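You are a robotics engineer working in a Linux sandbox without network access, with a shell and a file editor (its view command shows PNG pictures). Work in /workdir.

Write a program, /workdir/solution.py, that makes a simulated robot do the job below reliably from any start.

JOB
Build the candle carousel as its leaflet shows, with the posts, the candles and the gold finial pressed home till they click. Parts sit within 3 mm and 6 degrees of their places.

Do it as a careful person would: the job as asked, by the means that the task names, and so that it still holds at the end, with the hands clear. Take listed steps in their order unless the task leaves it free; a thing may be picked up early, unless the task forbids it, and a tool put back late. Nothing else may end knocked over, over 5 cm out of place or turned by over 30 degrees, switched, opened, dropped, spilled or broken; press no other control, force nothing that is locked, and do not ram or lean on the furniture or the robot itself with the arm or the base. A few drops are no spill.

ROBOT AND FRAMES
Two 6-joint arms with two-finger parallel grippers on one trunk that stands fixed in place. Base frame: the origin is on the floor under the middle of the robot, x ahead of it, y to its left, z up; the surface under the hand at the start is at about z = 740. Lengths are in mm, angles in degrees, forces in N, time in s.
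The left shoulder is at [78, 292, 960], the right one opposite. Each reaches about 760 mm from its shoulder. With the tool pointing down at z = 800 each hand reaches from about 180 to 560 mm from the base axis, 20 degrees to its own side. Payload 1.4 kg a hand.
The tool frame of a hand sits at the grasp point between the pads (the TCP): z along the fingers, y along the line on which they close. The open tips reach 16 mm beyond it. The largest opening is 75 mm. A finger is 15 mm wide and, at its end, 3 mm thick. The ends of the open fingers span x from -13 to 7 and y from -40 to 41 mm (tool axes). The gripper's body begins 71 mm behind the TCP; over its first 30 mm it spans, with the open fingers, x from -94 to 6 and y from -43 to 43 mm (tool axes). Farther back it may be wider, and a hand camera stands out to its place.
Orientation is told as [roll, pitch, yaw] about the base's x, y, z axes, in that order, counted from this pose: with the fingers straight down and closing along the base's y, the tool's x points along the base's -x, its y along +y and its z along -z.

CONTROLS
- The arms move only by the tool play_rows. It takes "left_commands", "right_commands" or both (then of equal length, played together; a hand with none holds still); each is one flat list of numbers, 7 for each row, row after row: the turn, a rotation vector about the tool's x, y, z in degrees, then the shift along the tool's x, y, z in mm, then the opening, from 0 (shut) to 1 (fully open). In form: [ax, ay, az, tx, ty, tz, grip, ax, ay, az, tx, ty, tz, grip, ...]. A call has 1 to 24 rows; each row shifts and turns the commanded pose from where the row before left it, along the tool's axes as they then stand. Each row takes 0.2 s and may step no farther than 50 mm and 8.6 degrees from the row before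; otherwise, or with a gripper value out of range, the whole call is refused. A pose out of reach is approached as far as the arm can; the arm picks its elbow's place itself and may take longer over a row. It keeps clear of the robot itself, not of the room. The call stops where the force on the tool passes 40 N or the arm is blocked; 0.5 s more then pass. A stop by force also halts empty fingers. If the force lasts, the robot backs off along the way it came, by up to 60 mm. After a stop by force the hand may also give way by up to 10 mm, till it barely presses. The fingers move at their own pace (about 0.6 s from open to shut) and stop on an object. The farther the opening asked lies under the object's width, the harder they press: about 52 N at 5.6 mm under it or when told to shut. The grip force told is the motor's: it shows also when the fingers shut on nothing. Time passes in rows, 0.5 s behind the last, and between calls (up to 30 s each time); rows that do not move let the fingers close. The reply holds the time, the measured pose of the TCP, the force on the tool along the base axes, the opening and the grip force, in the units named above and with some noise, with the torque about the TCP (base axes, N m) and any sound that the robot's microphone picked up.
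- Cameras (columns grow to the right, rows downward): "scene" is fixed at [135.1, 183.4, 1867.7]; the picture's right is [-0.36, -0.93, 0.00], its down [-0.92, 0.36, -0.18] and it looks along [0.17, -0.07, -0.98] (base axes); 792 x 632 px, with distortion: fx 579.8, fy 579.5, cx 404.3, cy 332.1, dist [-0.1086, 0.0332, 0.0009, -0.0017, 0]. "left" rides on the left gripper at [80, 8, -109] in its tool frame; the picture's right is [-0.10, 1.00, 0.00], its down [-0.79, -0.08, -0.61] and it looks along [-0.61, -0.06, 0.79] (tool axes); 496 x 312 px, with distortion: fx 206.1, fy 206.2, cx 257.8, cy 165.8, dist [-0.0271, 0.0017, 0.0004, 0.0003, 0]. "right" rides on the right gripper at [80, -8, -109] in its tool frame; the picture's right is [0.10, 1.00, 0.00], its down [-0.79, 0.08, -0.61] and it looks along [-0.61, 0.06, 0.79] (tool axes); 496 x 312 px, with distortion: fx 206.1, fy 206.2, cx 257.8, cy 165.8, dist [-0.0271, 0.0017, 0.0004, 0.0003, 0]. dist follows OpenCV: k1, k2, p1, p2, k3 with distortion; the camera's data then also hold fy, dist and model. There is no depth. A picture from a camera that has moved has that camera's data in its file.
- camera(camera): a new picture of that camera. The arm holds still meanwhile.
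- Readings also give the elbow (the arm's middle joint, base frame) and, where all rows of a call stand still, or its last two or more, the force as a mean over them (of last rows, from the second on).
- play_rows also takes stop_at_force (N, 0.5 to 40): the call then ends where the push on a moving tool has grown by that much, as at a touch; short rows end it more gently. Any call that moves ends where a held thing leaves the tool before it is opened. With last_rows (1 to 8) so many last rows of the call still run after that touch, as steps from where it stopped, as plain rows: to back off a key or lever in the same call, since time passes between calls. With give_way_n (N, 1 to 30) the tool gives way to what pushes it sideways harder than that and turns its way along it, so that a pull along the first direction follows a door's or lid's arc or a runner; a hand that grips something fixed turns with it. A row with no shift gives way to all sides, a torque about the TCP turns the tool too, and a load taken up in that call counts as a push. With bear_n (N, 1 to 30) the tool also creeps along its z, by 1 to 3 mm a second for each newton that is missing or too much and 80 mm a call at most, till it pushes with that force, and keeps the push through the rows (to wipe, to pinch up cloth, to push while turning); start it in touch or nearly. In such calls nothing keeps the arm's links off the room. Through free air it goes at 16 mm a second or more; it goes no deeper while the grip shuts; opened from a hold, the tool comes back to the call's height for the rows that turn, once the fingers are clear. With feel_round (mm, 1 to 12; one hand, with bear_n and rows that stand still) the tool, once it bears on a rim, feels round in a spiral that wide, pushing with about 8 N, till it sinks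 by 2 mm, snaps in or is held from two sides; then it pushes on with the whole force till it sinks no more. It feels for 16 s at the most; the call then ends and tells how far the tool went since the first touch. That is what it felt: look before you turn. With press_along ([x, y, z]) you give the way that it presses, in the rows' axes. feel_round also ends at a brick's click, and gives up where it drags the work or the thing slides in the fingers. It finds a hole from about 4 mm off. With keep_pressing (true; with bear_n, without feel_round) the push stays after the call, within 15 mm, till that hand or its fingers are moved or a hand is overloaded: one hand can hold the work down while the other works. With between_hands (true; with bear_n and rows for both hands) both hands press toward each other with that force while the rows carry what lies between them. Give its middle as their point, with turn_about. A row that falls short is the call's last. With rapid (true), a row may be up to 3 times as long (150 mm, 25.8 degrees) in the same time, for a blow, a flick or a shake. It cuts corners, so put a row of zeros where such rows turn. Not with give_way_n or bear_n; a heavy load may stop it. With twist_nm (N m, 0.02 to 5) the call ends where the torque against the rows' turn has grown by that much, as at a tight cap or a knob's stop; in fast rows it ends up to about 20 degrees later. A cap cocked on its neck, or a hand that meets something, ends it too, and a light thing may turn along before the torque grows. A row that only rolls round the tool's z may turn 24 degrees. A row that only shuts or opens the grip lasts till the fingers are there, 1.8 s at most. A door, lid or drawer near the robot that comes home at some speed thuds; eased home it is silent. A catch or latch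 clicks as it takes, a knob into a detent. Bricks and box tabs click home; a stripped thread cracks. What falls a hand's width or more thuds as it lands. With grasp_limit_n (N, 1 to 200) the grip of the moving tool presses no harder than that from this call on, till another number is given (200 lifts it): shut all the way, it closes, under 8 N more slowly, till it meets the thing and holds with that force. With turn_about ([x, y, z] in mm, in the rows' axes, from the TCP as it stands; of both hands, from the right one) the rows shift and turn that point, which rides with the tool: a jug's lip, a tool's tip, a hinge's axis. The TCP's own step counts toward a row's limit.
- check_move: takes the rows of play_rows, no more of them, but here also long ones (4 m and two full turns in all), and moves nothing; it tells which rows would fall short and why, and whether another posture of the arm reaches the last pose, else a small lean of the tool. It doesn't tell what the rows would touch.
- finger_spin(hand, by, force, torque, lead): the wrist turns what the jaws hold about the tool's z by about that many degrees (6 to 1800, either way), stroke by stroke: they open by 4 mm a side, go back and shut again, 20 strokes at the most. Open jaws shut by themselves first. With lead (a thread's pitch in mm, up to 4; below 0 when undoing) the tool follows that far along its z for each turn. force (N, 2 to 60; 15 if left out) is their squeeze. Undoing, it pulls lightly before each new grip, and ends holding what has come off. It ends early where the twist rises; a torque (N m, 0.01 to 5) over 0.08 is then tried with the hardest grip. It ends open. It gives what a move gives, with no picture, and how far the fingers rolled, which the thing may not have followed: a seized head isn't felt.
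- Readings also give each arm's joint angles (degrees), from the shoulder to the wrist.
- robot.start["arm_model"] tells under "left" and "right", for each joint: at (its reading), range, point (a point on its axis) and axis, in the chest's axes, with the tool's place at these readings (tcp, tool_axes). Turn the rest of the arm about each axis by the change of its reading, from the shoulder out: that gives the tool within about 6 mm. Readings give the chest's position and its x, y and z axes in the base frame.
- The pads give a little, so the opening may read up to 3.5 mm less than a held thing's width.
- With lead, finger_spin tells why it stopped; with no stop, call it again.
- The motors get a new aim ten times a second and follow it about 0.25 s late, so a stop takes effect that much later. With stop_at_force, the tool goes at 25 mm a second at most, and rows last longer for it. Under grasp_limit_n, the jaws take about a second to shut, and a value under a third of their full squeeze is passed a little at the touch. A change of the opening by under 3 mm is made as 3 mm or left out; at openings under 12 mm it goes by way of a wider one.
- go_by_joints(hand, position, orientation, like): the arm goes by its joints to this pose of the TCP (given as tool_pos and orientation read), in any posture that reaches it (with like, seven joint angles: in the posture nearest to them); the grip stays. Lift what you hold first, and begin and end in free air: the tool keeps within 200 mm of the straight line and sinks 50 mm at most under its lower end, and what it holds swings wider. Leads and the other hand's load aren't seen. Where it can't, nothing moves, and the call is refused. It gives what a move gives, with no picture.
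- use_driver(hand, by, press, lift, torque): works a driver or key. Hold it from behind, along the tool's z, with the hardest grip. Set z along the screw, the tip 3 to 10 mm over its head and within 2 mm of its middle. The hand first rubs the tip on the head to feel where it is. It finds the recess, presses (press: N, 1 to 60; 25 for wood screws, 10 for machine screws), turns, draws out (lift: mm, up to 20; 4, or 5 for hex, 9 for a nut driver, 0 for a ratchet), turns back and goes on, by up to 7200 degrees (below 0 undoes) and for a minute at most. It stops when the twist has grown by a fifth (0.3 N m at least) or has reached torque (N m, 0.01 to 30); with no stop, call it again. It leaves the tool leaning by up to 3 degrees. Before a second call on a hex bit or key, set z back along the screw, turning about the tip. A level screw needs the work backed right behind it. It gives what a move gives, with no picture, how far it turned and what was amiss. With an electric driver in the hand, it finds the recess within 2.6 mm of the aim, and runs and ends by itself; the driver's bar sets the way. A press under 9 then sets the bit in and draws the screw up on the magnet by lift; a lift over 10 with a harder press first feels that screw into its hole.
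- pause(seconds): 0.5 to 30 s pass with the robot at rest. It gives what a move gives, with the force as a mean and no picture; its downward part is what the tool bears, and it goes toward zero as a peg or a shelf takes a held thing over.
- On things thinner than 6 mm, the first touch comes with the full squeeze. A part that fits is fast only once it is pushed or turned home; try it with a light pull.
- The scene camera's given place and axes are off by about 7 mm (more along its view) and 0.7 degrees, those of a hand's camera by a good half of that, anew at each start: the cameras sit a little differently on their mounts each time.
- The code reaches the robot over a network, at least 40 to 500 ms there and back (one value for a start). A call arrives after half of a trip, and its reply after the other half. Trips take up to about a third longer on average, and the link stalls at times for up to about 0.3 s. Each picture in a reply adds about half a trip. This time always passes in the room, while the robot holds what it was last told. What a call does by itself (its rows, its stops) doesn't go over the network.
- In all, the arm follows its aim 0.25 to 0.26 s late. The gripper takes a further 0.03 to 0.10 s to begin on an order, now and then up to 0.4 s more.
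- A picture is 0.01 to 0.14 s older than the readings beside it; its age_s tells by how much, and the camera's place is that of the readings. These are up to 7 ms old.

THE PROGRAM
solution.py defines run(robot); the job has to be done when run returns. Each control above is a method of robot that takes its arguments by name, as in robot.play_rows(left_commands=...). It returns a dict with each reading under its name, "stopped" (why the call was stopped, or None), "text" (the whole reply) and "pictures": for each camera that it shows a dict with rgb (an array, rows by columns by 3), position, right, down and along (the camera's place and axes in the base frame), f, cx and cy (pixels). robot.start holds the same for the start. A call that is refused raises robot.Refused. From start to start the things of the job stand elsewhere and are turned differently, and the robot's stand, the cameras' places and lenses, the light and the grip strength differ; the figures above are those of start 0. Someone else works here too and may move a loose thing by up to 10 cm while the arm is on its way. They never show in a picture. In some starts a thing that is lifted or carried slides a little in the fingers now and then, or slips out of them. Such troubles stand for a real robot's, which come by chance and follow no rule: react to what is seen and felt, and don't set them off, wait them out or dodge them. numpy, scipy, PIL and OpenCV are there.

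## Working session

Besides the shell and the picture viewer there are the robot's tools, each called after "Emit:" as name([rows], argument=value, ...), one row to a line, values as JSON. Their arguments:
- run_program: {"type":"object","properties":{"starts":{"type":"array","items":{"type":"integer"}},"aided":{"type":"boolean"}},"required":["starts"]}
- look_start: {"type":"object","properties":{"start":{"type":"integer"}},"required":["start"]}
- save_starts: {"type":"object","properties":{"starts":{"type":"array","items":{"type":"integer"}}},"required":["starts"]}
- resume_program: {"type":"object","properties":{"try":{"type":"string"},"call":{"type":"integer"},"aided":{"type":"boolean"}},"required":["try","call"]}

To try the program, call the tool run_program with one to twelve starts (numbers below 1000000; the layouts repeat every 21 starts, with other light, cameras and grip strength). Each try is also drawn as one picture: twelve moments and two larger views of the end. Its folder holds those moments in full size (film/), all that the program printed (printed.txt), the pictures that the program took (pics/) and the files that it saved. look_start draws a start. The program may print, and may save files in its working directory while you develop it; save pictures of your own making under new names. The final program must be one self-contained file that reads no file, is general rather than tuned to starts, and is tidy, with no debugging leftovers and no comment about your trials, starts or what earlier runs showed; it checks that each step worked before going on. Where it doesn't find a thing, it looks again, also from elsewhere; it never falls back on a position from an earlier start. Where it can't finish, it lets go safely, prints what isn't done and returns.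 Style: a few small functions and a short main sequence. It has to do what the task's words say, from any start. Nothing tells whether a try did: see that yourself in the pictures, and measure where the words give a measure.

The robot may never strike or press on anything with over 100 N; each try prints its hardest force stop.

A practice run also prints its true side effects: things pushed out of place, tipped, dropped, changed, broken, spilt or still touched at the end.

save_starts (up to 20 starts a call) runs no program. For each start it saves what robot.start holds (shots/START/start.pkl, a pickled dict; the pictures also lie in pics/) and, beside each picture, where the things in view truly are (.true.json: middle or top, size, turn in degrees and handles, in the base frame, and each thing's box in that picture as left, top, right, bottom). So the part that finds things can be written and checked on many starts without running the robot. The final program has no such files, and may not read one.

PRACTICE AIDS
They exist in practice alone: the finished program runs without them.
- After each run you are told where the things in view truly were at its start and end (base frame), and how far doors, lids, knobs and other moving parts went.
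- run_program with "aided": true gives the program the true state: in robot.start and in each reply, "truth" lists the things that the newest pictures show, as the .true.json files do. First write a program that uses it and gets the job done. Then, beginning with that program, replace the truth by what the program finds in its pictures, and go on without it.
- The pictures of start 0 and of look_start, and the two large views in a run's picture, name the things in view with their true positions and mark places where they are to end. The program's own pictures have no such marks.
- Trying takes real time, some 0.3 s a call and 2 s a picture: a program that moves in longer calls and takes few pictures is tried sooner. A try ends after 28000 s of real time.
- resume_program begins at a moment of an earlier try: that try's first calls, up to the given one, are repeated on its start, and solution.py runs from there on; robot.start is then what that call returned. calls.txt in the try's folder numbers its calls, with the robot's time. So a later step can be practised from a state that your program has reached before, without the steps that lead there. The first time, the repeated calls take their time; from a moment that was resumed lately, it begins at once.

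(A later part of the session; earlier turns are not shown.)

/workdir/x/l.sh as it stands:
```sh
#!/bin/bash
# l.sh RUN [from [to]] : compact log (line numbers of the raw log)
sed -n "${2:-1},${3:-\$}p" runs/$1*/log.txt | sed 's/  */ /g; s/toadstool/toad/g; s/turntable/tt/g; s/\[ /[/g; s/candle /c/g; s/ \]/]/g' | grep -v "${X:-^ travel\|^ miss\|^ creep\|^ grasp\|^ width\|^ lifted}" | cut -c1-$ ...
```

Emit:
run_program(starts=[104,106,110,100,221,222,223,224,235,227,228,229], aided=true)

```text
start 104: the program ran to its end; ended at 1058 s after 481 calls; force stops 0; side effects: none; picture: runs/030_start104/film.png
truly, at the start (base frame, mm): carousel base middle [462.0, 160.0, 768.0], turned -100.0 degrees; carousel turntable middle [478.0, 396.0, 829.0], turned -161.0 degrees; wooden fir tree middle [339.0, 455.0, 771.0], turned -150.0 degrees; wooden toadstool middle [338.0, 384.0, 763.0], turned -14.0 degrees; wooden toadstool middle [503.0, 532.0, 763.0], turned -152.0 degrees; green bridge middle [279.0, 160.0, 747.0], turned 106.0 degrees; carousel fan wheel middle [294.0, -202.0, 752.0], turned -117.0 degrees; turned post middle [545.0, -104.0, 818.0], turned -93.0 degrees; turned post middle [541.0, -164.0, 818.0], turned -93.0 degrees; red carousel candle middle [488.0, -41.0, 778.0], turned -93.0 degrees; red carousel candle middle [485.0, -101.0, 778.0], turned -93.0 degrees; red carousel candle middle [481.0, -161.0, 778.0], turned -93.0 degrees; red carousel candle middle [548.0, -44.0, 778.0], turned -93.0 degrees; gold finial middle [353.0, -41.0, 751.0], turned 174.0 degrees; drilled storage block middle [515.0, -102.0, 751.0], turned -93.0 degrees; carousel leaflet middle [719.0, 35.0, 873.0], turned -93.0 degrees
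truly, at the end (base frame, mm): carousel base middle [444.0, 147.0, 768.0], turned -101.0 degrees; carousel turntable middle [444.0, 148.0, 855.0], turned 79.0 degrees; wooden fir tree middle [423.0, 123.0, 805.0], turned 170.0 degrees; wooden toadstool middle [477.0, 141.0, 797.0], turned 117.0 degrees; wooden toadstool middle [433.0, 178.0, 797.0], turned 117.0 degrees; green bridge middle [445.0, 147.0, 897.0], turned 79.0 degrees; carousel fan wheel middle [444.0, 148.0, 923.0], turned -53.0 degrees; turned post middle [459.0, 224.0, 833.0], turned -73.0 degrees; turned post middle [430.0, 70.0, 833.0], turned -83.0 degrees; red carousel candle middle [494.0, 79.0, 793.0], turned -29.0 degrees; red carousel candle middle [372.0, 102.0, 793.0], turned -61.0 degrees; red carousel candle middle [394.0, 216.0, 793.0], turned -73.0 degrees; gold finial middle [444.0, 148.0, 953.0], turned -159.0 degrees
the finial sits badly in the fingers
the finial sits badly in the fingers
OPEN []

start 106: the program ran to its end; ended at 994 s after 496 calls; force stops 0; side effects: none; picture: runs/030_start106/film.png
truly, at the start (base frame, mm): carousel base middle [507.0, 104.0, 768.0], turned -86.0 degrees; carousel turntable middle [522.0, 398.0, 829.0], turned -73.0 degrees; wooden fir tree middle [304.0, 239.0, 771.0], turned 144.0 degrees; wooden toadstool middle [363.0, 376.0, 763.0], turned -91.0 degrees; wooden toadstool middle [530.0, 300.0, 763.0], turned 96.0 degrees; green bridge middle [295.0, 86.0, 747.0], turned 103.0 degrees; carousel fan wheel middle [337.0, -223.0, 752.0], turned -93.0 degrees; turned post middle [531.0, -162.0, 818.0], turned -75.0 degrees; turned post middle [547.0, -220.0, 818.0], turned -75.0 degrees; red carousel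 candle middle [458.0, -120.0, 778.0], turned -75.0 degrees; red carousel candle middle [473.0, -178.0, 778.0], turned -75.0 degrees; red carousel candle middle [489.0, -236.0, 778.0], turned -75.0 degrees; red carousel candle middle [516.0, -104.0, 778.0], turned -75.0 degrees; gold finial middle [363.0, 254.0, 751.0], turned 90.0 degrees; carousel leaflet middle [734.0, 87.0, 873.0], turned -91.0 degrees; drilled storage block middle [502.0, -170.0, 751.0], turned -75.0 degrees
truly, at the end (base frame, mm): carousel base middle [489.0, 107.0, 768.0], turned -85.0 degrees; carousel turntable middle [489.0, 107.0, 855.0], turned -115.0 degrees; wooden fir tree middle [492.0, 74.0, 805.0], turned 151.0 degrees; wooden toadstool middle [516.0, 127.0, 797.0], turned 129.0 degrees; wooden toadstool middle [459.0, 121.0, 797.0], turned 73.0 degrees; green bridge middle [490.0, 107.0, 897.0], turned 95.0 degrees; carousel fan wheel middle [489.0, 107.0, 923.0], turned -53.0 degrees; turned post middle [482.0, 185.0, 833.0], turned -75.0 degrees; turned post middle [495.0, 30.0, 833.0], turned -54.0 degrees; red carousel candle middle [555.0, 54.0, 793.0], turned -117.0 degrees; red carousel candle middle [546.0, 170.0, 793.0], turned -108.0 degrees; red carousel candle middle [422.0, 160.0, 793.0], turned -55.0 degrees; red carousel candle middle [431.0, 45.0, 793.0], turned -38.0 degrees; gold finial middle [489.0, 107.0, 953.0], turned 169.0 degrees
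OPEN []

start 110: the program ran to its end; ended at 941 s after 447 calls; force stops 0; side effects: none; picture: runs/030_start110/film.png
truly, at the start (base frame, mm): carousel base middle [457.0, 0.0, 768.0], turned 112.0 degrees; carousel turntable middle [310.0, 332.0, 829.0], turned 39.0 degrees; wooden fir tree middle [250.0, 209.0, 771.0], turned -13.0 degrees; wooden toadstool middle [492.0, 209.0, 763.0], turned -4.0 degrees; wooden toadstool middle [566.0, 231.0, 763.0], turned 109.0 degrees; green bridge middle [227.0, 41.0, 747.0], turned -84.0 degrees; carousel fan wheel middle [318.0, -373.0, 752.0], turned 81.0 degrees; turned post middle [529.0, -256.0, 818.0], turned -87.0 degrees; turned post middle [532.0, -316.0, 818.0], turned -87.0 degrees; red carousel candle middle [465.0, -200.0, 778.0], turned -87.0 degrees; red carousel candle middle [469.0, -259.0, 778.0], turned -87.0 degrees; red carousel candle middle [472.0, -319.0, 778.0], turned -87.0 degrees; red carousel candle middle [525.0, -196.0, 778.0], turned -87.0 degrees; gold finial middle [310.0, 192.0, 751.0], turned -108.0 degrees; drilled storage block middle [499.0, -258.0, 751.0], turned -87.0 degrees
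truly, at the end (base frame, mm): carousel base middle [456.0, 0.0, 768.0], turned 112.0 degrees; carousel turntable middle [456.0, 1.0, 855.0], turned 6.0 degrees; wooden fir tree middle [459.0, -32.0, 805.0], turned -24.0 degrees; wooden toadstool middle [483.0, 20.0, 797.0], turned -104.0 degrees; wooden toadstool middle [426.0, 14.0, 797.0], turned 95.0 degrees; green bridge middle [457.0, 0.0, 897.0], turned -68.0 degrees; carousel fan wheel middle [456.0, 1.0, 923.0], turned 107.0 degrees; turned post middle [426.0, 72.0, 833.0], turned -57.0 degrees; turned post middle [486.0, -72.0, 833.0], turned -37.0 degrees; red carousel candle middle [536.0, -30.0, 793.0], turned -107.0 degrees; red carousel candle middle [421.0, -77.0, 793.0], turned -88.0 degrees; red carousel candle middle [377.0, 30.0, 793.0], turned -27.0 degrees; red carousel candle middle [491.0, 78.0, 793.0], turned -126.0 degrees; gold finial middle [456.0, 1.0, 953.0], turned 146.0 degrees
OPEN []

start 100: the program ran to its end; ended at 982 s after 510 calls; force stops 0; side effects: none; picture: runs/030_start100/film.png
truly, at the start (base frame, mm): carousel base middle [540.0, 27.0, 768.0], turned 96.0 degrees; carousel turntable middle [490.0, 220.0, 829.0], turned 96.0 degrees; wooden fir tree middle [351.0, 268.0, 771.0], turned 29.0 degrees; wooden toadstool middle [556.0, 340.0, 763.0], turned 58.0 degrees; wooden toadstool middle [367.0, 185.0, 763.0], turned -140.0 degrees; green bridge middle [412.0, -222.0, 747.0], turned 87.0 degrees; carousel fan wheel middle [291.0, -260.0, 752.0], turned 76.0 degrees; turned post middle [601.0, -227.0, 818.0], turned -81.0 degrees; turned post middle [611.0, -286.0, 818.0], turned -81.0 degrees; red carousel candle middle [533.0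, -177.0, 778.0], turned -81.0 degrees; red carousel candle middle [542.0, -236.0, 778.0], turned -81.0 degrees; red carousel candle middle [552.0, -296.0, 778.0], turned -81.0 degrees; red carousel candle middle [592.0, -168.0, 778.0], turned -81.0 degrees; gold finial middle [277.0, 16.0, 751.0], turned 36.0 degrees
truly, at the end (base frame, mm): carousel base middle [518.0, 44.0, 768.0], turned 110.0 degrees; carousel turntable middle [518.0, 44.0, 855.0], turned -55.0 degrees; wooden fir tree middle [491.0, 26.0, 805.0], turned -1.0 degrees; wooden toadstool middle [548.0, 30.0, 797.0], turned -133.0 degrees; wooden toadstool middle [515.0, 77.0, 797.0], turned 70.0 degrees; green bridge middle [519.0, 43.0, 897.0], turned 110.0 degrees; carousel fan wheel middle [518.0, 44.0, 923.0], turned 118.0 degrees; turned post middle [491.0, 117.0, 833.0], turned -72.0 degrees; turned post middle [545.0, -29.0, 833.0], turned -51.0 degrees; red carousel candle middle [596.0, 11.0, 793.0], turned -122.0 degrees; red carousel candle middle [440.0, 77.0, 793.0], turned -50.0 degrees; red carousel candle middle [480.0, -32.0, 793.0], turned -69.0 degrees; red carousel candle middle [556.0, 120.0, 793.0], turned -130.0 degrees; gold finial middle [518.0, 44.0, 953.0], turned 177.0 degrees
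the bridge is not where it was
the bridge is not where it was
OPEN []

start 221: the program ran to its end; ended at 1084 s after 493 calls; force stops 0; side effects: none; picture: runs/030_start221/film.png
truly, at the start (base frame, mm): carousel base middle [463.0, 62.0, 768.0], turned -92.0 degrees; carousel turntable middle [492.0, 313.0, 829.0], turned 118.0 degrees; wooden fir tree middle [352.0, 299.0, 771.0], turned 165.0 degrees; wooden toadstool middle [312.0, 372.0, 763.0], turned 176.0 degrees; wooden toadstool middle [264.0, 213.0, 763.0], turned -38.0 degrees; green bridge middle [306.0, 70.0, 747.0], turned -92.0 degrees; carousel fan wheel middle [352.0, -227.0, 752.0], turned -2.0 degrees; turned post middle [597.0, -191.0, 818.0], turned -120.0 degrees; turned post middle [567.0, -243.0, 818.0], turned -120.0 degrees; red carousel candle middle [576.0, -109.0, 778.0], turned -120.0 degrees; red carousel candle middle [545.0, -161.0, 778.0], turned -120.0 degrees; red carousel candle middle [515.0, -212.0, 778.0], turned -120.0 degrees; red carousel candle middle [627.0, -139.0, 778.0], turned -120.0 degrees; gold finial middle [366.0, 243.0, 751.0], turned 60.0 degrees
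truly, at the end (base frame, mm): carousel base middle [463.0, 62.0, 768.0], turned -92.0 degrees; carousel turntable middle [463.0, 62.0, 855.0], turned -53.0 degrees; wooden fir tree middle [437.0, 43.0, 805.0], turned 135.0 degrees; wooden toadstool middle [493.0, 49.0, 797.0], turned -87.0 degrees; wooden toadstool middle [459.0, 94.0, 797.0], turned 162.0 degrees; green bridge middle [464.0, 62.0, 897.0], turned -92.0 degrees; carousel fan wheel middle [463.0, 62.0, 923.0], turned 58.0 degrees; turned post middle [460.0, -16.0, 833.0], turned -114.0 degrees; turned post middle [466.0, 140.0, 833.0], turned -110.0 degrees; red carousel candle middle [523.0, 2.0, 793.0], turned -51.0 degrees; red carousel candle middle [527.0, 118.0, 793.0], turned 179.0 degrees; red carousel candle middle [399.0, 6.0, 793.0], turned -81.0 degrees; red carousel candle middle [403.0, 122.0, 793.0], turned -90.0 degrees; gold finial middle [463.0, 62.0, 953.0], turned -149.0 degrees
the finial is not between the fingers
OPEN []

start 222: the program ran to its end; ended at 863 s after 429 calls; force stops 0; side effects: none; picture: runs/030_start222/film.png
truly, at the start (base frame, mm): carousel base middle [460.0, 135.0, 768.0], turned -83.0 degrees; carousel turntable middle [555.0, 373.0, 829.0], turned 95.0 degrees; wooden fir tree middle [279.0, 329.0, 771.0], turned -99.0 degrees; wooden toadstool middle [401.0, 458.0, 763.0], turned 164.0 degrees; wooden toadstool middle [343.0, 474.0, 763.0], turned 66.0 degrees; green bridge middle [265.0, 152.0, 747.0], turned -60.0 degrees; carousel fan wheel middle [347.0, -111.0, 752.0], turned -8.0 degrees; turned post middle [592.0, -107.0, 818.0], turned -88.0 degrees; turned post middle [594.0, -167.0, 818.0], turned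 -88.0 degrees; red carousel candle middle [530.0, -49.0, 778.0], turned -88.0 degrees; red carousel candle middle [532.0, -109.0, 778.0], turned -88.0 degrees; red carousel candle middle [534.0, -169.0, 778.0], turned -88.0 degrees; red carousel candle middle [590.0, -47.0, 778.0], turned -88.0 degrees; gold finial middle [372.0, 298.0, 751.0], turned 80.0 degrees; carousel leaflet middle [746.0, 150.0, 873.0], turned -87.0 degrees; drilled storage block middle [562.0, -108.0, 751.0], turned -88.0 degrees
truly, at the end (base frame, mm): carousel base middle [459.0, 135.0, 768.0], turned -83.0 degrees; carousel turntable middle [460.0, 135.0, 855.0], turned 55.0 degrees; wooden fir tree middle [487.0, 117.0, 805.0], turned -79.0 degrees; wooden toadstool middle [430.0, 121.0, 797.0], turned 143.0 degrees; wooden toadstool middle [463.0, 168.0, 797.0], turned -24.0 degrees; green bridge middle [460.0, 135.0, 897.0], turned -83.0 degrees; carousel fan wheel middle [459.0, 135.0, 923.0], turned 41.0 degrees; turned post middle [450.0, 213.0, 833.0], turned -68.0 degrees; turned post middle [469.0, 58.0, 833.0], turned -68.0 degrees; red carousel candle middle [528.0, 85.0, 793.0], turned -129.0 degrees; red carousel candle middle [514.0, 201.0, 793.0], turned -139.0 degrees; red carousel candle middle [405.0, 70.0, 793.0], turned -38.0 degrees; red carousel candle middle [391.0, 185.0, 793.0], turned -76.0 degrees; gold finial middle [460.0, 135.0, 953.0], turned 135.0 degrees
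OPEN []

start 223: the program ran to its end; ended at 1637 s after 761 calls; force stops 0; side effects: none; picture: runs/030_start223/film.png
truly, at the start (base frame, mm): carousel base middle [495.0, 21.0, 768.0], turned -72.0 degrees; carousel turntable middle [516.0, 248.0, 829.0], turned -100.0 degrees; wooden fir tree middle [281.0, -99.0, 771.0], turned -54.0 degrees; wooden toadstool middle [332.0, 265.0, 763.0], turned -87.0 degrees; wooden toadstool middle [502.0, 396.0, 763.0], turned 176.0 degrees; green bridge middle [307.0, 51.0, 747.0], turned 91.0 degrees; carousel fan wheel middle [349.0, -264.0, 752.0], turned 166.0 degrees; turned post middle [574.0, -252.0, 818.0], turned -98.0 degrees; turned post middle [567.0, -311.0, 818.0], turned -98.0 degrees; red carousel candle middle [523.0, -184.0, 778.0], turned -98.0 degrees; red carousel candle middle [515.0, -244.0, 778.0], turned -98.0 degrees; red carousel candle middle [507.0, -303.0, 778.0], turned -98.0 degrees; red carousel candle middle [582.0, -192.0, 778.0], turned -98.0 degrees; gold finial middle [321.0, 200.0, 751.0], turned 142.0 degrees; drilled storage block middle [545.0, -248.0, 751.0], turned -98.0 degrees
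truly, at the end (base frame, mm): carousel base middle [505.0, -4.0, 768.0], turned -73.0 degrees; carousel turntable middle [505.0, -4.0, 855.0], turned -6.0 degrees; wooden fir tree middle [479.0, 15.0, 805.0], turned -35.0 degrees; wooden toadstool middle [535.0, 9.0, 797.0], turned 20.0 degrees; wooden toadstool middle [501.0, -37.0, 797.0], turned -111.0 degrees; green bridge middle [505.0, -4.0, 897.0], turned 107.0 degrees; carousel fan wheel middle [505.0, -4.0, 923.0], turned -142.0 degrees; turned post middle [527.0, -79.0, 833.0], turned -59.0 degrees; turned post middle [482.0, 70.0, 833.0], turned -68.0 degrees; red carousel candle middle [581.0, -42.0, 793.0], turned -138.0 degrees; red carousel candle middle [547.0, 69.0, 793.0], turned -139.0 degrees; red carousel candle middle [429.0, 33.0, 793.0], turned -49.0 degrees; red carousel candle middle [462.0, -78.0, 793.0], turned -98.0 degrees; gold finial middle [505.0, -4.0, 953.0], turned -139.0 degrees
the finial is not where it was
the finial is not where it was
the finial is not where it was
no hand can take the bridge to its seat
the finial is not where it was
the finial is not where it was
no hand can take the bridge to its seat
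the finial is not where it was
the finial is not where it was
the finial is not where it was
the finial does not sit right
OPEN []

start 224: the program ran to its end; ended at 1035 s after 491 calls; force stops 0; side effects: none; picture: runs/030_start224/film.png
truly, at the start (base frame, mm): carousel base middle [456.0, 72.0, 768.0], turned 95.0 degrees; carousel turntable middle [502.0, 338.0, 829.0], turned 92.0 degrees; wooden fir tree middle [476.0, 451.0, 771.0], turned 98.0 degrees; wooden toadstool middle [266.0, 297.0, 763.0], turned 92.0 degrees; wooden toadstool middle [349.0, 260.0, 763.0], turned 128.0 degrees; green bridge middle [246.0, 160.0, 747.0], turned -84.0 degrees; carousel fan wheel middle [243.0, -207.0, 752.0], turned 19.0 degrees; turned post middle [497.0, -169.0, 818.0], turned -70.0 degrees; turned post middle [518.0, -225.0, 818.0], turned -70.0 degrees; red carousel candle middle [420.0, -134.0, 778.0], turned -70.0 degrees; red carousel candle middle [441.0, -190.0, 778.0], turned -70.0 degrees; red carousel candle middle [462.0, -246.0, 778.0], turned -70.0 degrees; red carousel candle middle [477.0, -113.0, 778.0], turned -70.0 degrees; gold finial middle [273.0, 348.0, 751.0], turned -108.0 degrees; drilled storage block middle [469.0, -180.0, 751.0], turned -70.0 degrees
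truly, at the end (base frame, mm): carousel base middle [418.0, 46.0, 768.0], turned 118.0 degrees; carousel turntable middle [416.0, 44.0, 857.0], turned -18.0 degrees; wooden fir tree middle [449.0, 52.0, 807.0], turned -65.0 degrees; wooden toadstool middle [395.0, 70.0, 798.0], turned -16.0 degrees; wooden toadstool middle [407.0, 14.0, 797.0], turned 96.0 degrees; green bridge middle [415.0, 43.0, 905.0], turned -58.0 degrees; carousel fan wheel middle [416.0, 42.0, 925.0], turned 119.0 degrees; turned post middle [381.0, 115.0, 833.0], turned -18.0 degrees; turned post middle [454.0, -23.0, 833.0], turned -26.0 degrees; red carousel candle middle [500.0, 24.0, 793.0], turned -80.0 degrees; red carousel candle middle [336.0, 68.0, 793.0], turned -24.0 degrees; red carousel candle middle [390.0, -35.0, 793.0], turned 13.0 degrees; red carousel candle middle [445.0, 126.0, 793.0], turned -88.0 degrees; gold finial middle [415.0, 42.0, 954.0], turned 124.0 degrees
the toadstool 1 is not between the fingers
OPEN []

start 235: the program ran to its end; ended at 1126 s after 484 calls; force stops 0; side effects: none; picture: runs/030_start235/film.png
truly, at the start (base frame, mm): carousel base middle [494.0, 31.0, 768.0], turned 92.0 degrees; carousel turntable middle [520.0, 276.0, 829.0], turned 113.0 degrees; wooden fir tree middle [386.0, 446.0, 771.0], turned -102.0 degrees; wooden toadstool middle [264.0, 272.0, 763.0], turned -86.0 degrees; wooden toadstool middle [383.0, 285.0, 763.0], turned -166.0 degrees; green bridge middle [324.0, 111.0, 747.0], turned 101.0 degrees; carousel fan wheel middle [321.0, -298.0, 752.0], turned -132.0 degrees; turned post middle [557.0, -189.0, 818.0], turned -96.0 degrees; turned post middle [551.0, -249.0, 818.0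], turned -96.0 degrees; red carousel candle middle [503.0, -124.0, 778.0], turned -96.0 degrees; red carousel candle middle [497.0, -183.0, 778.0], turned -96.0 degrees; red carousel candle middle [491.0, -243.0, 778.0], turned -96.0 degrees; red carousel candle middle [563.0, -130.0, 778.0], turned -96.0 degrees; gold finial middle [248.0, 364.0, 751.0], turned -29.0 degrees; drilled storage block middle [527.0, -186.0, 751.0], turned -96.0 degrees
truly, at the end (base frame, mm): carousel base middle [478.0, 28.0, 768.0], turned 92.0 degrees; carousel turntable middle [478.0, 28.0, 855.0], turned -132.0 degrees; wooden fir tree middle [454.0, 50.0, 805.0], turned -164.0 degrees; wooden toadstool middle [509.0, 38.0, 797.0], turned 42.0 degrees; wooden toadstool middle [471.0, -4.0, 797.0], turned -58.0 degrees; green bridge middle [479.0, 29.0, 897.0], turned 92.0 degrees; carousel fan wheel middle [478.0, 28.0, 923.0], turned -106.0 degrees; turned post middle [475.0, 106.0, 833.0], turned -84.0 degrees; turned post middle [481.0, -50.0, 833.0], turned -73.0 degrees; red carousel candle middle [542.0, -28.0, 793.0], turned -15.0 degrees; red carousel candle middle [418.0, -32.0, 793.0], turned -34.0 degrees; red carousel candle middle [414.0, 84.0, 793.0], turned -83.0 degrees; gold finial middle [478.0, 28.0, 953.0], turned -172.0 degrees
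OPEN []

start 227: the program ran to its end; ended at 889 s after 469 calls; force stops 0; side effects: none; picture: runs/030_start227/film.png
truly, at the start (base frame, mm): carousel base middle [560.0, -60.0, 768.0], turned 89.0 degrees; carousel turntable middle [599.0, 223.0, 829.0], turned 95.0 degrees; wooden fir tree middle [532.0, 101.0, 771.0], turned -19.0 degrees; wooden toadstool middle [397.0, -155.0, 763.0], turned 120.0 degrees; wooden toadstool middle [451.0, 101.0, 763.0], turned -71.0 degrees; green bridge middle [381.0, 8.0, 747.0], turned 101.0 degrees; carousel fan wheel middle [394.0, -314.0, 752.0], turned 132.0 degrees; turned post middle [599.0, -321.0, 818.0], turned -89.0 degrees; turned post middle [600.0, -381.0, 818.0], turned -89.0 degrees; red carousel candle middle [539.0, -262.0, 778.0], turned -89.0 degrees; red carousel candle middle [539.0, -322.0, 778.0], turned -89.0 degrees; red carousel candle middle [540.0, -382.0, 778.0], turned -89.0 degrees; red carousel candle middle [599.0, -261.0, 778.0], turned -89.0 degrees; gold finial middle [451.0, 197.0, 751.0], turned -118.0 degrees; drilled storage block middle [569.0, -322.0, 751.0], turned -89.0 degrees
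truly, at the end (base frame, mm): carousel base middle [543.0, -88.0, 768.0], turned 64.0 degrees; carousel turntable middle [543.0, -88.0, 855.0], turned -64.0 degrees; wooden fir tree middle [514.0, -102.0, 805.0], turned -39.0 degrees; wooden toadstool middle [545.0, -55.0, 797.0], turned 7.0 degrees; green bridge middle [544.0, -87.0, 897.0], turned 64.0 degrees; carousel fan wheel middle [543.0, -88.0, 923.0], turned -180.0 degrees; turned post middle [508.0, -158.0, 833.0], turned -80.0 degrees; turned post middle [578.0, -18.0, 833.0], turned -70.0 degrees; red carousel candle middle [573.0, -167.0, 793.0], turned -40.0 degrees; red carousel candle middle [513.0, -8.0, 793.0], turned -19.0 degrees; red carousel candle middle [624.0, -63.0, 793.0], turned -19.0 degrees; red carousel candle middle [462.0, -112.0, 793.0], turned -55.0 degrees; gold finial middle [543.0, -88.0, 953.0], turned 140.0 degrees
OPEN []

start 228: the program ran to its end; ended at 995 s after 515 calls; force stops 0; side effects: none; picture: runs/030_start228/film.png
truly, at the start (base frame, mm): carousel base middle [480.0, 42.0, 768.0], turned -88.0 degrees; carousel turntable middle [531.0, 332.0, 829.0], turned 73.0 degrees; wooden fir tree middle [303.0, 252.0, 771.0], turned -11.0 degrees; wooden toadstool middle [450.0, 191.0, 763.0], turned 15.0 degrees; wooden toadstool middle [364.0, 452.0, 763.0], turned -165.0 degrees; green bridge middle [293.0, 120.0, 747.0], turned 74.0 degrees; carousel fan wheel middle [400.0, -170.0, 752.0], turned -1.0 degrees; turned post middle [630.0, -187.0, 818.0], turned -95.0 degrees; turned post middle [625.0, -247.0, 818.0], turned -95.0 degrees; red carousel candle middle [575.0, -123.0, 778.0], turned -95.0 degrees; red carousel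 candle middle [570.0, -182.0, 778.0], turned -95.0 degrees; red carousel candle middle [566.0, -242.0, 778.0], turned -95.0 degrees; red carousel candle middle [635.0, -127.0, 778.0], turned -95.0 degrees; gold finial middle [368.0, 210.0, 751.0], turned -144.0 degrees
truly, at the end (base frame, mm): carousel base middle [480.0, 42.0, 768.0], turned -88.0 degrees; carousel turntable middle [480.0, 42.0, 855.0], turned 45.0 degrees; wooden fir tree middle [504.0, 19.0, 805.0], turned 11.0 degrees; wooden toadstool middle [448.0, 34.0, 797.0], turned -1.0 degrees; wooden toadstool middle [489.0, 75.0, 797.0], turned 62.0 degrees; green bridge middle [481.0, 42.0, 897.0], turned 92.0 degrees; carousel fan wheel middle [480.0, 43.0, 923.0], turned 29.0 degrees; turned post middle [483.0, -36.0, 833.0], turned -75.0 degrees; turned post middle [477.0, 120.0, 833.0], turned -74.0 degrees; red carousel candle middle [545.0, -13.0, 793.0], turned -19.0 degrees; red carousel candle middle [421.0, -18.0, 793.0], turned -34.0 degrees; red carousel candle middle [416.0, 98.0, 793.0], turned -63.0 degrees; gold finial middle [480.0, 42.0, 953.0], turned 163.0 degrees
the candle 4 did not go into its seat
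OPEN []

start 229: the program ran to its end; ended at 885 s after 463 calls; force stops 0; side effects: none; picture: runs/030_start229/film.png
truly, at the start (base frame, mm): carousel base middle [453.0, 197.0, 768.0], turned -88.0 degrees; carousel turntable middle [490.0, 395.0, 829.0], turned 31.0 degrees; wooden fir tree middle [297.0, 225.0, 771.0], turned 42.0 degrees; wooden toadstool middle [384.0, 403.0, 763.0], turned 178.0 degrees; wooden toadstool middle [332.0, 467.0, 763.0], turned -172.0 degrees; green bridge middle [225.0, 70.0, 747.0], turned 81.0 degrees; carousel fan wheel middle [380.0, -181.0, 752.0], turned 167.0 degrees; turned post middle [584.0, -51.0, 818.0], turned -95.0 degrees; turned post middle [580.0, -111.0, 818.0], turned -95.0 degrees; red carousel candle middle [529.0, 13.0, 778.0], turned -95.0 degrees; red carousel candle middle [525.0, -46.0, 778.0], turned -95.0 degrees; red carousel candle middle [520.0, -106.0, 778.0], turned -95.0 degrees; red carousel candle middle [589.0, 9.0, 778.0], turned -95.0 degrees; gold finial middle [227.0, 534.0, 751.0], turned 1.0 degrees
truly, at the end (base frame, mm): carousel base middle [437.0, 181.0, 768.0], turned -88.0 degrees; carousel turntable middle [437.0, 181.0, 855.0], turned 129.0 degrees; wooden fir tree middle [462.0, 201.0, 805.0], turned -178.0 degrees; wooden toadstool middle [442.0, 148.0, 797.0], turned -72.0 degrees; wooden toadstool middle [407.0, 192.0, 797.0], turned 168.0 degrees; green bridge middle [438.0, 180.0, 897.0], turned 92.0 degrees; carousel fan wheel middle [437.0, 181.0, 923.0], turned -179.0 degrees; turned post middle [435.0, 258.0, 833.0], turned -65.0 degrees; turned post middle [439.0, 103.0, 833.0], turned -95.0 degrees; red carousel candle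 middle [497.0, 240.0, 793.0], turned -167.0 degrees; red carousel candle middle [501.0, 124.0, 793.0], turned -145.0 degrees; red carousel candle middle [377.0, 121.0, 793.0], turned -45.0 degrees; red carousel candle middle [373.0, 237.0, 793.0], turned -85.0 degrees; gold finial middle [437.0, 181.0, 953.0], turned 160.0 degrees
OPEN []
```

```bash
cd /workdir && wc -l runs/030_start224/log.txt && grep -n "^bridge\|^fan\|^finial\|TROUBLE\|move base\|BUILT\|^post\|^candle\|^toad\|^tree\|^turnt" runs/030_start224/log.txt | cut -c1-120
```

```text
552 runs/030_start224/log.txt
52:turntable 110 left 20 t 61.2
87:toadstool 2 111 right 46 t 117.7
115:tree 106 left 46 t 179.9
143:toadstool 1 92 right 50 t 229.1
149:TROUBLE the toadstool 1 is not between the fingers 
161:toadstool 1 None t 293.0
176:toadstool 1 None t 330.9
196:toadstool 1 105 left 46 t 361.5
223:post 1 110 right 25 t 407.0
251:post 2 107 right 35 t 464.2
277:candle 4 107 left 25 t 505.2
305:candle 3 103 left 33 t 564.6
339:candle 1 110 right 25 t 612.3
374:candle 2 109 right 33 t 670.7
401:bridge 99 left 35 t 715.1
427:fan 90 left 44 t 775.1
458:finial 105 left 62 t 824.2
505:finial 105 left 70 t 937.4
533:finial regrip left 25
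547:BUILT None
```

View /workdir/runs/030_start224/film.png

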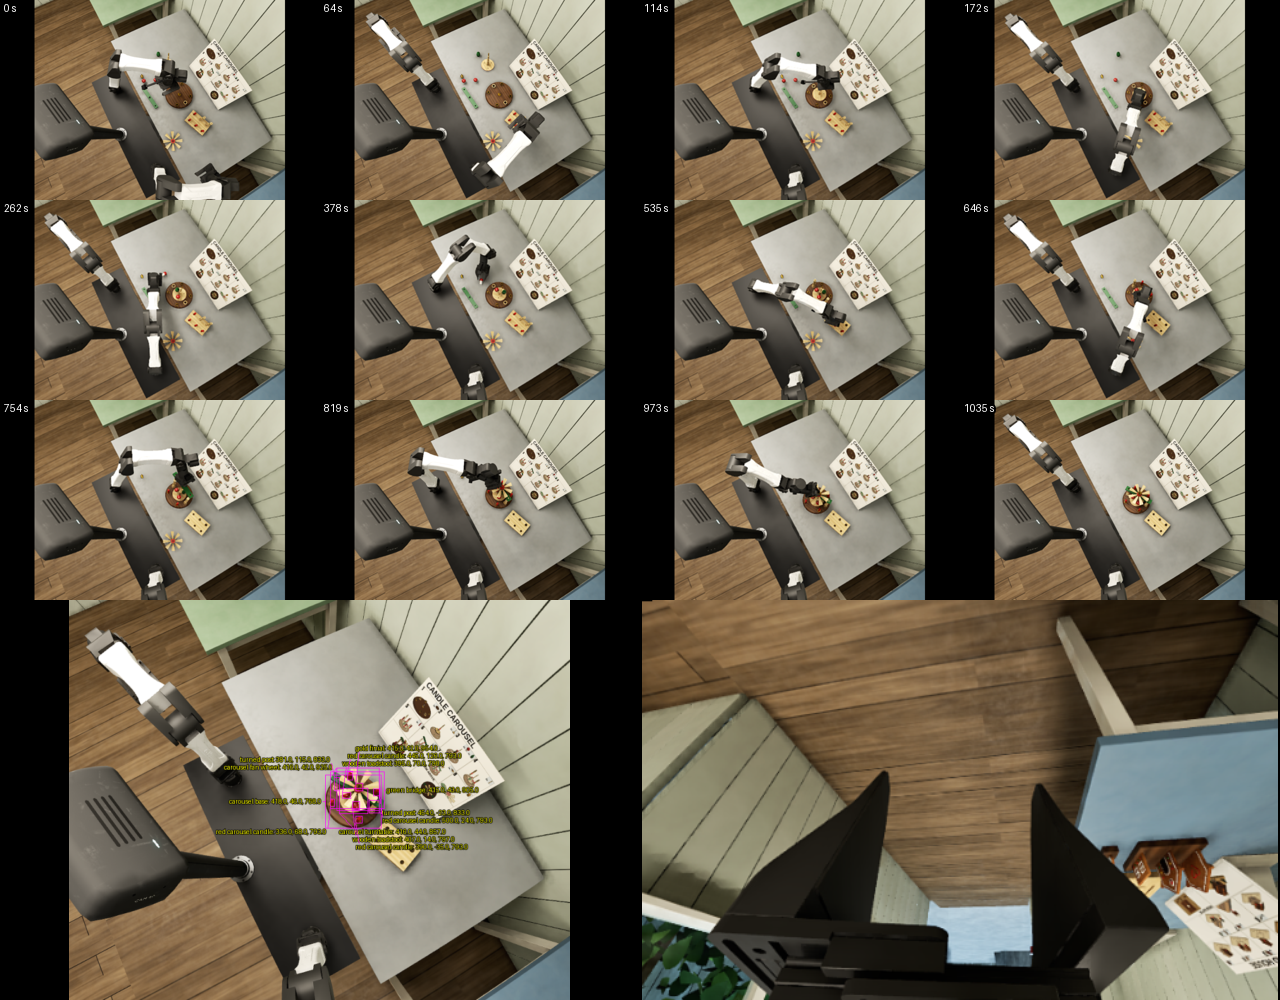

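```bash
cd /workdir && X="^ miss\|^ creep\|^ grasp\|^ width" W=200 x/l.sh 030_start224 401 552
```

```text
bridge 99 left 35 t 715.1
 travel right 2 err [-0.1 0.51 1.42] t 727.1 
 travel left 1 err [2.05 0.88 1.84] t 735.2 
 look 107 bridge 0.62 0.5/0.0
 travel left 1 err [-2.08 0.11 -1.32] t 740.7 
 look 108 bridge 0.62 0.2/0.1
 lifted 26.9 askew 1 
 look 109 bridge 0.75 0.3/0.3
 in hand [-0.28 0.08 -0.03 -0.19 -0.07 0.07]
 try bridge (-0.5, 0) 70
 travel left 2 err [-0.35 1.32 -2.33] t 754.0 
 look 110 base 0.80 0.2/0.0, tt 0.39 0.0/0.0, c4 0.77 0.1/0.1, tree 0.73 0.2/0.0, bridge 0.90 0.0/0.0
 look 111 base 0.90 0.4/0.0, tt 0.32 0.0/0.0, c4 0.78 0.2/0.1, toad 1 0.47 0.1/0.0, tree 0.83 0.2/0.0, bridge 0.90 0.0/0.0
 hover [0.69 0.66 26.39] tilt 1.1 yaw 0.1 F [3. -0. -0.] t 762.1 
 look 112 base 0.82 0.6/0.0, tt 0.76 0.2/0.0, post 2 0.05 0.0/0.0, c1 0.84 0.2/0.2, c4 0.89 0.4/0.1, tree 0.70 0.1/0.0, bridge 0.83 0.0/0.0
 drop [-0.54 0.55 13.48] tilt 0.4 yaw 0.1 F [-1. 1. -0.] t 764.4 
 sink [0.31 0.31 8.58] tilt 0.1 yaw 0.1 F [2. -1. 1.] t 766.4 
 sink [0.58 0.12 -0.92] tilt 0.3 yaw 0.1 F [1. 1. 4.] t 768.3 
 look 113 base 0.81 0.5/0.0, tt 0.66 0.4/0.0, post 2 0.63 0.2/0.0, c1 0.94 0.2/0.1, c2 0.77 0.3/0.3, c4 0.89 0.0/0.0, tree 0.76 0.0/0.0, bridge 0.75 0.0/0.0
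 in [1.21 -0.43 -0.28] tilt 0.3 yaw -0.0 F [3. -0. 1.] t 769.3 
 look 114 base 0.88 0.5/0.0, tt 0.80 0.2/0.0, post 2 0.74 0.2/0.0, c1 0.80 0.1/0.1, c2 0.90 0.2/0.1, c4 0.95 0.0/0.0, tree 0.74 0.1/0.0, bridge 0.91 1.0/1.0
 seated bridge [0.55 0.79 0.05 -0.3 -0.11 -0.06] clicked False True
 survey scene 115 base 0.86, block 0.86, fan 0.99, finial 0.66, tt 0.51, bridge 0.76, c1 0.53, c2 0.42, c3 0.51, c4 0.54, toad 1 0.80, toad 2 0.69
fan 90 left 44 t 775.1
 travel left 3 err [0.94 -0.97 0.39] t 785.0 
 spin of fan 2 0.54 next 0.00
 look 116 fan 0.60 1.2/0.1
 travel left 1 err [-0.56 0.63 0.19] t 789.3 
 look 117 fan 0.69 1.6/0.2
 lifted 26.6 askew 0 
 spin of fan -0 0.55 next 0.08
 look 118 fan 0.70 1.5/1.5
 in hand [-0.85 0.09 1.16 -4.39 0.31 -4.52]
 try fan (-0.5, 0) 71
 travel left 2 err [-0.81 0.4 1.39] t 799.1 
 look 119 tt 0.72 0.3/0.0, bridge 0.80 0.1/0.0, post 1 0.80 0.2/0.0, fan 0.68 0.0/0.0
 hover [-0.24 0.89 41.29] tilt 0.8 F [2. -1. 1.] t 803.1 
 look 120 base 0.94 0.1/0.0, tt 0.75 0.1/0.0, bridge 0.82 0.1/0.0, post 1 0.89 0.0/0.0, c4 0.77 0.1/0.1, tree 0.69 0.0/0.0, fan 0.70 0.0/0.0
 drop [-0.06 1.07 27.06] tilt 0.8 F [-1. 0. 2.] t 805.6 
 sink [-0.01 -0.67 24.85] tilt 0.3 F [-0. 0. -0.] t 807.9 
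 sink [2.34 0.17 -0.04] tilt 0.4 F [-1. 2. 3.] t 811.1 
 look 121 base 0.90 0.4/0.0, tt 0.68 0.9/1.2, bridge 0.74 0.6/0.1, post 1 0.81 0.1/0.0, post 2 0.71 0.1/0.0, c1 0.96 0.1/0.1, c3 1.00 0.1/0.1, c4 0.86 0.0/0.0, toad 1 0.81 0.8/0.0, tree 0.61 0.8/0.0, 
 in [0.58 -0.11 0.5] tilt 1.3 F [-1. 0. -2.] t 812.1 
 look 122 base 0.96 0.6/0.0, tt 0.67 2.2/2.0, bridge 0.76 0.1/0.0, post 1 0.76 0.1/0.0, post 2 0.72 0.1/0.0, c1 0.95 0.0/0.0, c4 0.88 0.0/0.0, tree 0.58 0.3/0.0, fan 0.69 0.7/0.5
 seated fan [-0.15 0.44 0.36 0.83 -0.41 0.26] clicked False True
 survey scene 123 base 0.86, block 0.84, tt 0.39, bridge 0.82, c1 0.62, c4 0.64, fan 0.88, toad 1 0.75
 travel left 2 err [-0.57 1.93 -1.39] t 824.2 
 survey left 124 base 0.55, tt 0.56, bridge 0.94, post 2 0.86, c2 0.81, c3 0.95, toad 1 0.61, toad 2 0.74, tree 0.12
 spin of tt 0 0.50 next 0.28
 search tree 0.08 None None
 search finial 0.70 None [278.45 348.88 752.01]
finial 105 left 62 t 824.2
 travel left 1 err [-0.53 0.05 -0.12] t 837.4 
 look 125 finial 0.73 1.6/0.2
 travel left 1 err [-1.93 -1.82 -1.26] t 841.1 
 look 126 finial 0.70 1.1/0.2
 lifted 20.2 askew 0 
 look 127 finial 0.66 0.3/0.3
 in hand [-0.15 0.05 -0.29 0.02 0.24 -0.04]
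 travel left 1 err [0.52 -1.21 1.14] t 849.4 
 look 128 finial 0.68 0.3/0.2
 look 129 finial 0.67 5.2/3.3
 survey scene 130 base 0.79, block 0.87, finial 0.54, tt 0.38, bridge 0.77, c1 0.78, c2 0.50, c4 0.56, fan 0.86, toad 1 0.75
 search tree 0.00 0 0
 travel left 1 err [1.28 2.04 -0.24] t 861.9 
 survey left 131 base 0.07, block 0.80, tt 0.05, bridge 0.00, post 1 0.07, post 2 0.00, c1 0.07, c2 0.00, fan 0.04, toad 1 0.00, toad 2 0.00
 search base 0.71 None [418.42 41.91 768.44]
 spin of fan 4 0.26 next 0.06
 spin of tt 130 0.39 next 0.24
 spin of tt 0 0.38 next 0.25
 search tree 0.60 None [415.05 54.75 788.23]
 travel left 2 err [-0.18 -1.67 -0.06] t 879.4 
 survey left 132 base 0.90, block 0.94, finial 0.51, tt 0.48, bridge 0.01, post 1 0.89, post 2 0.73, c1 0.71, c2 0.91, fan 0.51, toad 1 0.00, toad 2 0.73
 spin of tt -123 0.72 next 0.40
 search bridge 0.30 base [418.64 41.42 899.61]
 search tree 0.61 tt [449.69 47.79 805.5]
 survey scene 133 base 0.79, block 0.80, tt 0.41, post 1 0.35, c1 0.47, fan 0.82
 search bridge 0.00 0 0
 travel left 1 err [-0.37 -0.12 -2.31] t 890.6 
 survey left 134 base 0.78, block 0.75, finial 0.67, tt 0.30, post 2 0.26, c1 0.64, c2 0.67, c3 0.65, c4 0.75, fan 0.57, toad 1 0.75, toad 2 0.83, tree 0.07
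 spin of tt 0 0.52 next 0.25
 search bridge 0.11 base [416.7 42.4 893.07]
 travel left 1 err [1.87 1.18 2.68] t 899.7 
 survey left 135 base 0.77, block 0.97, finial 0.58, tt 0.38, post 1 0.60, post 2 0.29, c1 0.90, c2 0.64, c3 0.74, c4 0.88, fan 0.66, toad 1 0.59, toad 2 0.83, tree 0.41
 spin of tt 0 0.61 next 0.36
 search bridge 0.32 None [551. -38.72 746.82]
 travel left 1 err [-0.22 0.11 -2.23] t 912.1 
 travel right 1 err [-0.12 -0.51 -2.41] t 919.3 
 survey right 136 base 0.91, block 0.98, finial 0.74, tt 0.61, post 1 0.59, post 2 0.72, c1 0.88, c2 0.97, c3 0.92, fan 0.82, toad 1 0.87, toad 2 0.74, tree 0.86
 search bridge 0.43 base [418.5 41.75 899.38]
 survey scene 137 base 0.82, block 0.93, finial 0.42, tt 0.43, bridge 0.41, c1 0.65, c2 0.51, fan 0.81
 search finial 0.36 None [377.21 221.86 751.02]
 travel right 1 err [-1.74 -0.73 1.65] t 929.5 
 travel left 1 err [0.93 -1.73 1.58] t 937.4 
 survey left 138 base 0.82, block 0.96, tt 0.44, bridge 0.44, post 1 0.83, post 2 0.70, c1 0.90, c2 0.77, c3 0.77, fan 0.83, toad 1 0.71, toad 2 0.54
 search finial 0.63 None [383.25 222.58 751.23]
finial 105 left 70 t 937.4
 travel left 1 err [1.08 -0.02 0.66] t 945.7 
 look 139 finial 0.66 1.3/0.5
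 travel left 1 err [-1.26 0.03 -0.21] t 949.2 
 look 140 finial 0.71 0.4/0.3
 lifted 20.2 askew 0 
 look 141 finial 0.86 0.1/0.1
 in hand [0.14 0.07 0.04 -0.11 -0.02 0.21]
 try finial (-0.5, 0) 66
 travel left 3 err [-0.36 -1.22 1.46] t 960.2 
 look 142 tt 0.73 0.9/0.0, bridge 0.08 0.0/0.0, post 1 0.51 0.5/0.0, fan 0.79 0.5/0.1, finial 0.55 0.7/0.7
 hover [-1.34 -1.87 12.08] tilt 0.3 F [1. 0. 2.] t 963.9 
 look 143 tt 0.58 1.0/0.0, bridge 0.16 0.0/0.0, post 1 0.81 1.6/0.0, fan 0.78 0.2/0.1, finial 0.69 2.0/2.0
 look 144 tt 0.68 0.3/0.0, bridge 0.14 0.0/0.0, post 1 0.81 0.2/0.0, fan 0.74 0.0/0.0, finial 0.76 0.8/0.8
 drop [0.37 -1.37 8.3] tilt 3.8 F [0. -0. 2.] t 968.6 
 sink [0.27 -0.13 2.27] tilt 0.4 F [-2. 2. 1.] t 973.2 
 sink [1.18 0.49 1.77] tilt 0.9 F [2. -1. 3.] t 974.4 
 look 145 tt 0.81 0.2/0.0, bridge 0.13 0.0/0.0, post 1 0.89 0.2/0.0, fan 0.76 0.4/0.2, finial 0.86 0.1/0.1
 in [2.36 0.27 2.88] tilt 0.9 F [-0. 1. 1.] t 975.4 
 look 146 tt 0.91 0.7/0.0, bridge 0.14 0.0/0.0, post 1 0.84 0.4/0.0, fan 0.69 0.2/0.1, finial 0.61 2.3/2.3
 seated finial [0.25 -0.09 2.27 0.09 0.08 -0.] clicked False True
 survey scene 147 base 0.77, block 0.83, tt 0.42, bridge 0.31, c1 0.51, c2 0.50, fan 0.77
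finial regrip left 25
 travel left 1 err [-0.69 0.1 -1.94] t 989.2 
 spin of fan -0 0.66 next 0.04
 look 148 base 0.74 0.7/0.0, tt 0.81 0.4/0.0, bridge 0.21 0.0/0.0, c1 0.74 0.1/0.0, c3 0.65 0.2/0.0, fan 0.76 0.4/0.1, finial 0.61 0.3/0.3
 travel left 1 err [-0.07 1.68 -0.75] t 993.5 
 look 149 base 0.74 0.4/0.0, tt 0.43 0.0/0.0, bridge 0.12 0.0/0.0, c1 0.76 0.2/0.0, fan 0.73 0.1/0.0, toad 2 0.87 0.2/0.0, finial 0.62 0.1/0.1
 press 8 [-1.13 1.87 1.34] tilt 0.5 F [0. -0. 7.] t 996.7 
 press 15 [-0.98 1.89 -0.28] tilt 0.5 F [-2. 2. 11.] t 998.1 
 press 22 [0.36 2.08 -1.09] tilt 0.4 F [0. -0. 18.] t 999.5 
 press 28 [-0.19 2.14 -3.83] tilt 0.8 F [-3. 2. 22.] t 1000.9 heard: snap
 look 150 base 0.65 0.2/0.0, tt 0.61 0.4/0.0, bridge 0.22 0.0/0.0, c1 0.71 0.1/0.0, c3 0.65 0.3/0.0, fan 0.72 2.3/1.2, toad 2 0.85 0.1/0.0, finial 0.68 3.0/2.9
 seated finial [-0.85 0.61 2.58 -0.93 -0.88 -0.05] clicked True True
BUILT None
 travel left 1 err [-1.67 -1.51 3.19] t 1015.2 
 travel right 2 err [0.68 0.17 0.66] t 1024.6 
 survey right 151 base 0.89, block 0.95, tt 0.72, bridge 0.45, post 1 0.83, post 2 0.82, c1 0.98, c2 0.82, c3 0.83, c4 0.90, fan 0.73, toad 1 0.75, toad 2 0.66, tree 0.83, finial 0.92
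 travel right 2 err [-2.93 0.16 1.49] t 1035.2 
 survey scene 152 base 0.85, block 0.91, tt 0.37, bridge 0.45, c1 0.53, c2 0.53, fan 0.78
```

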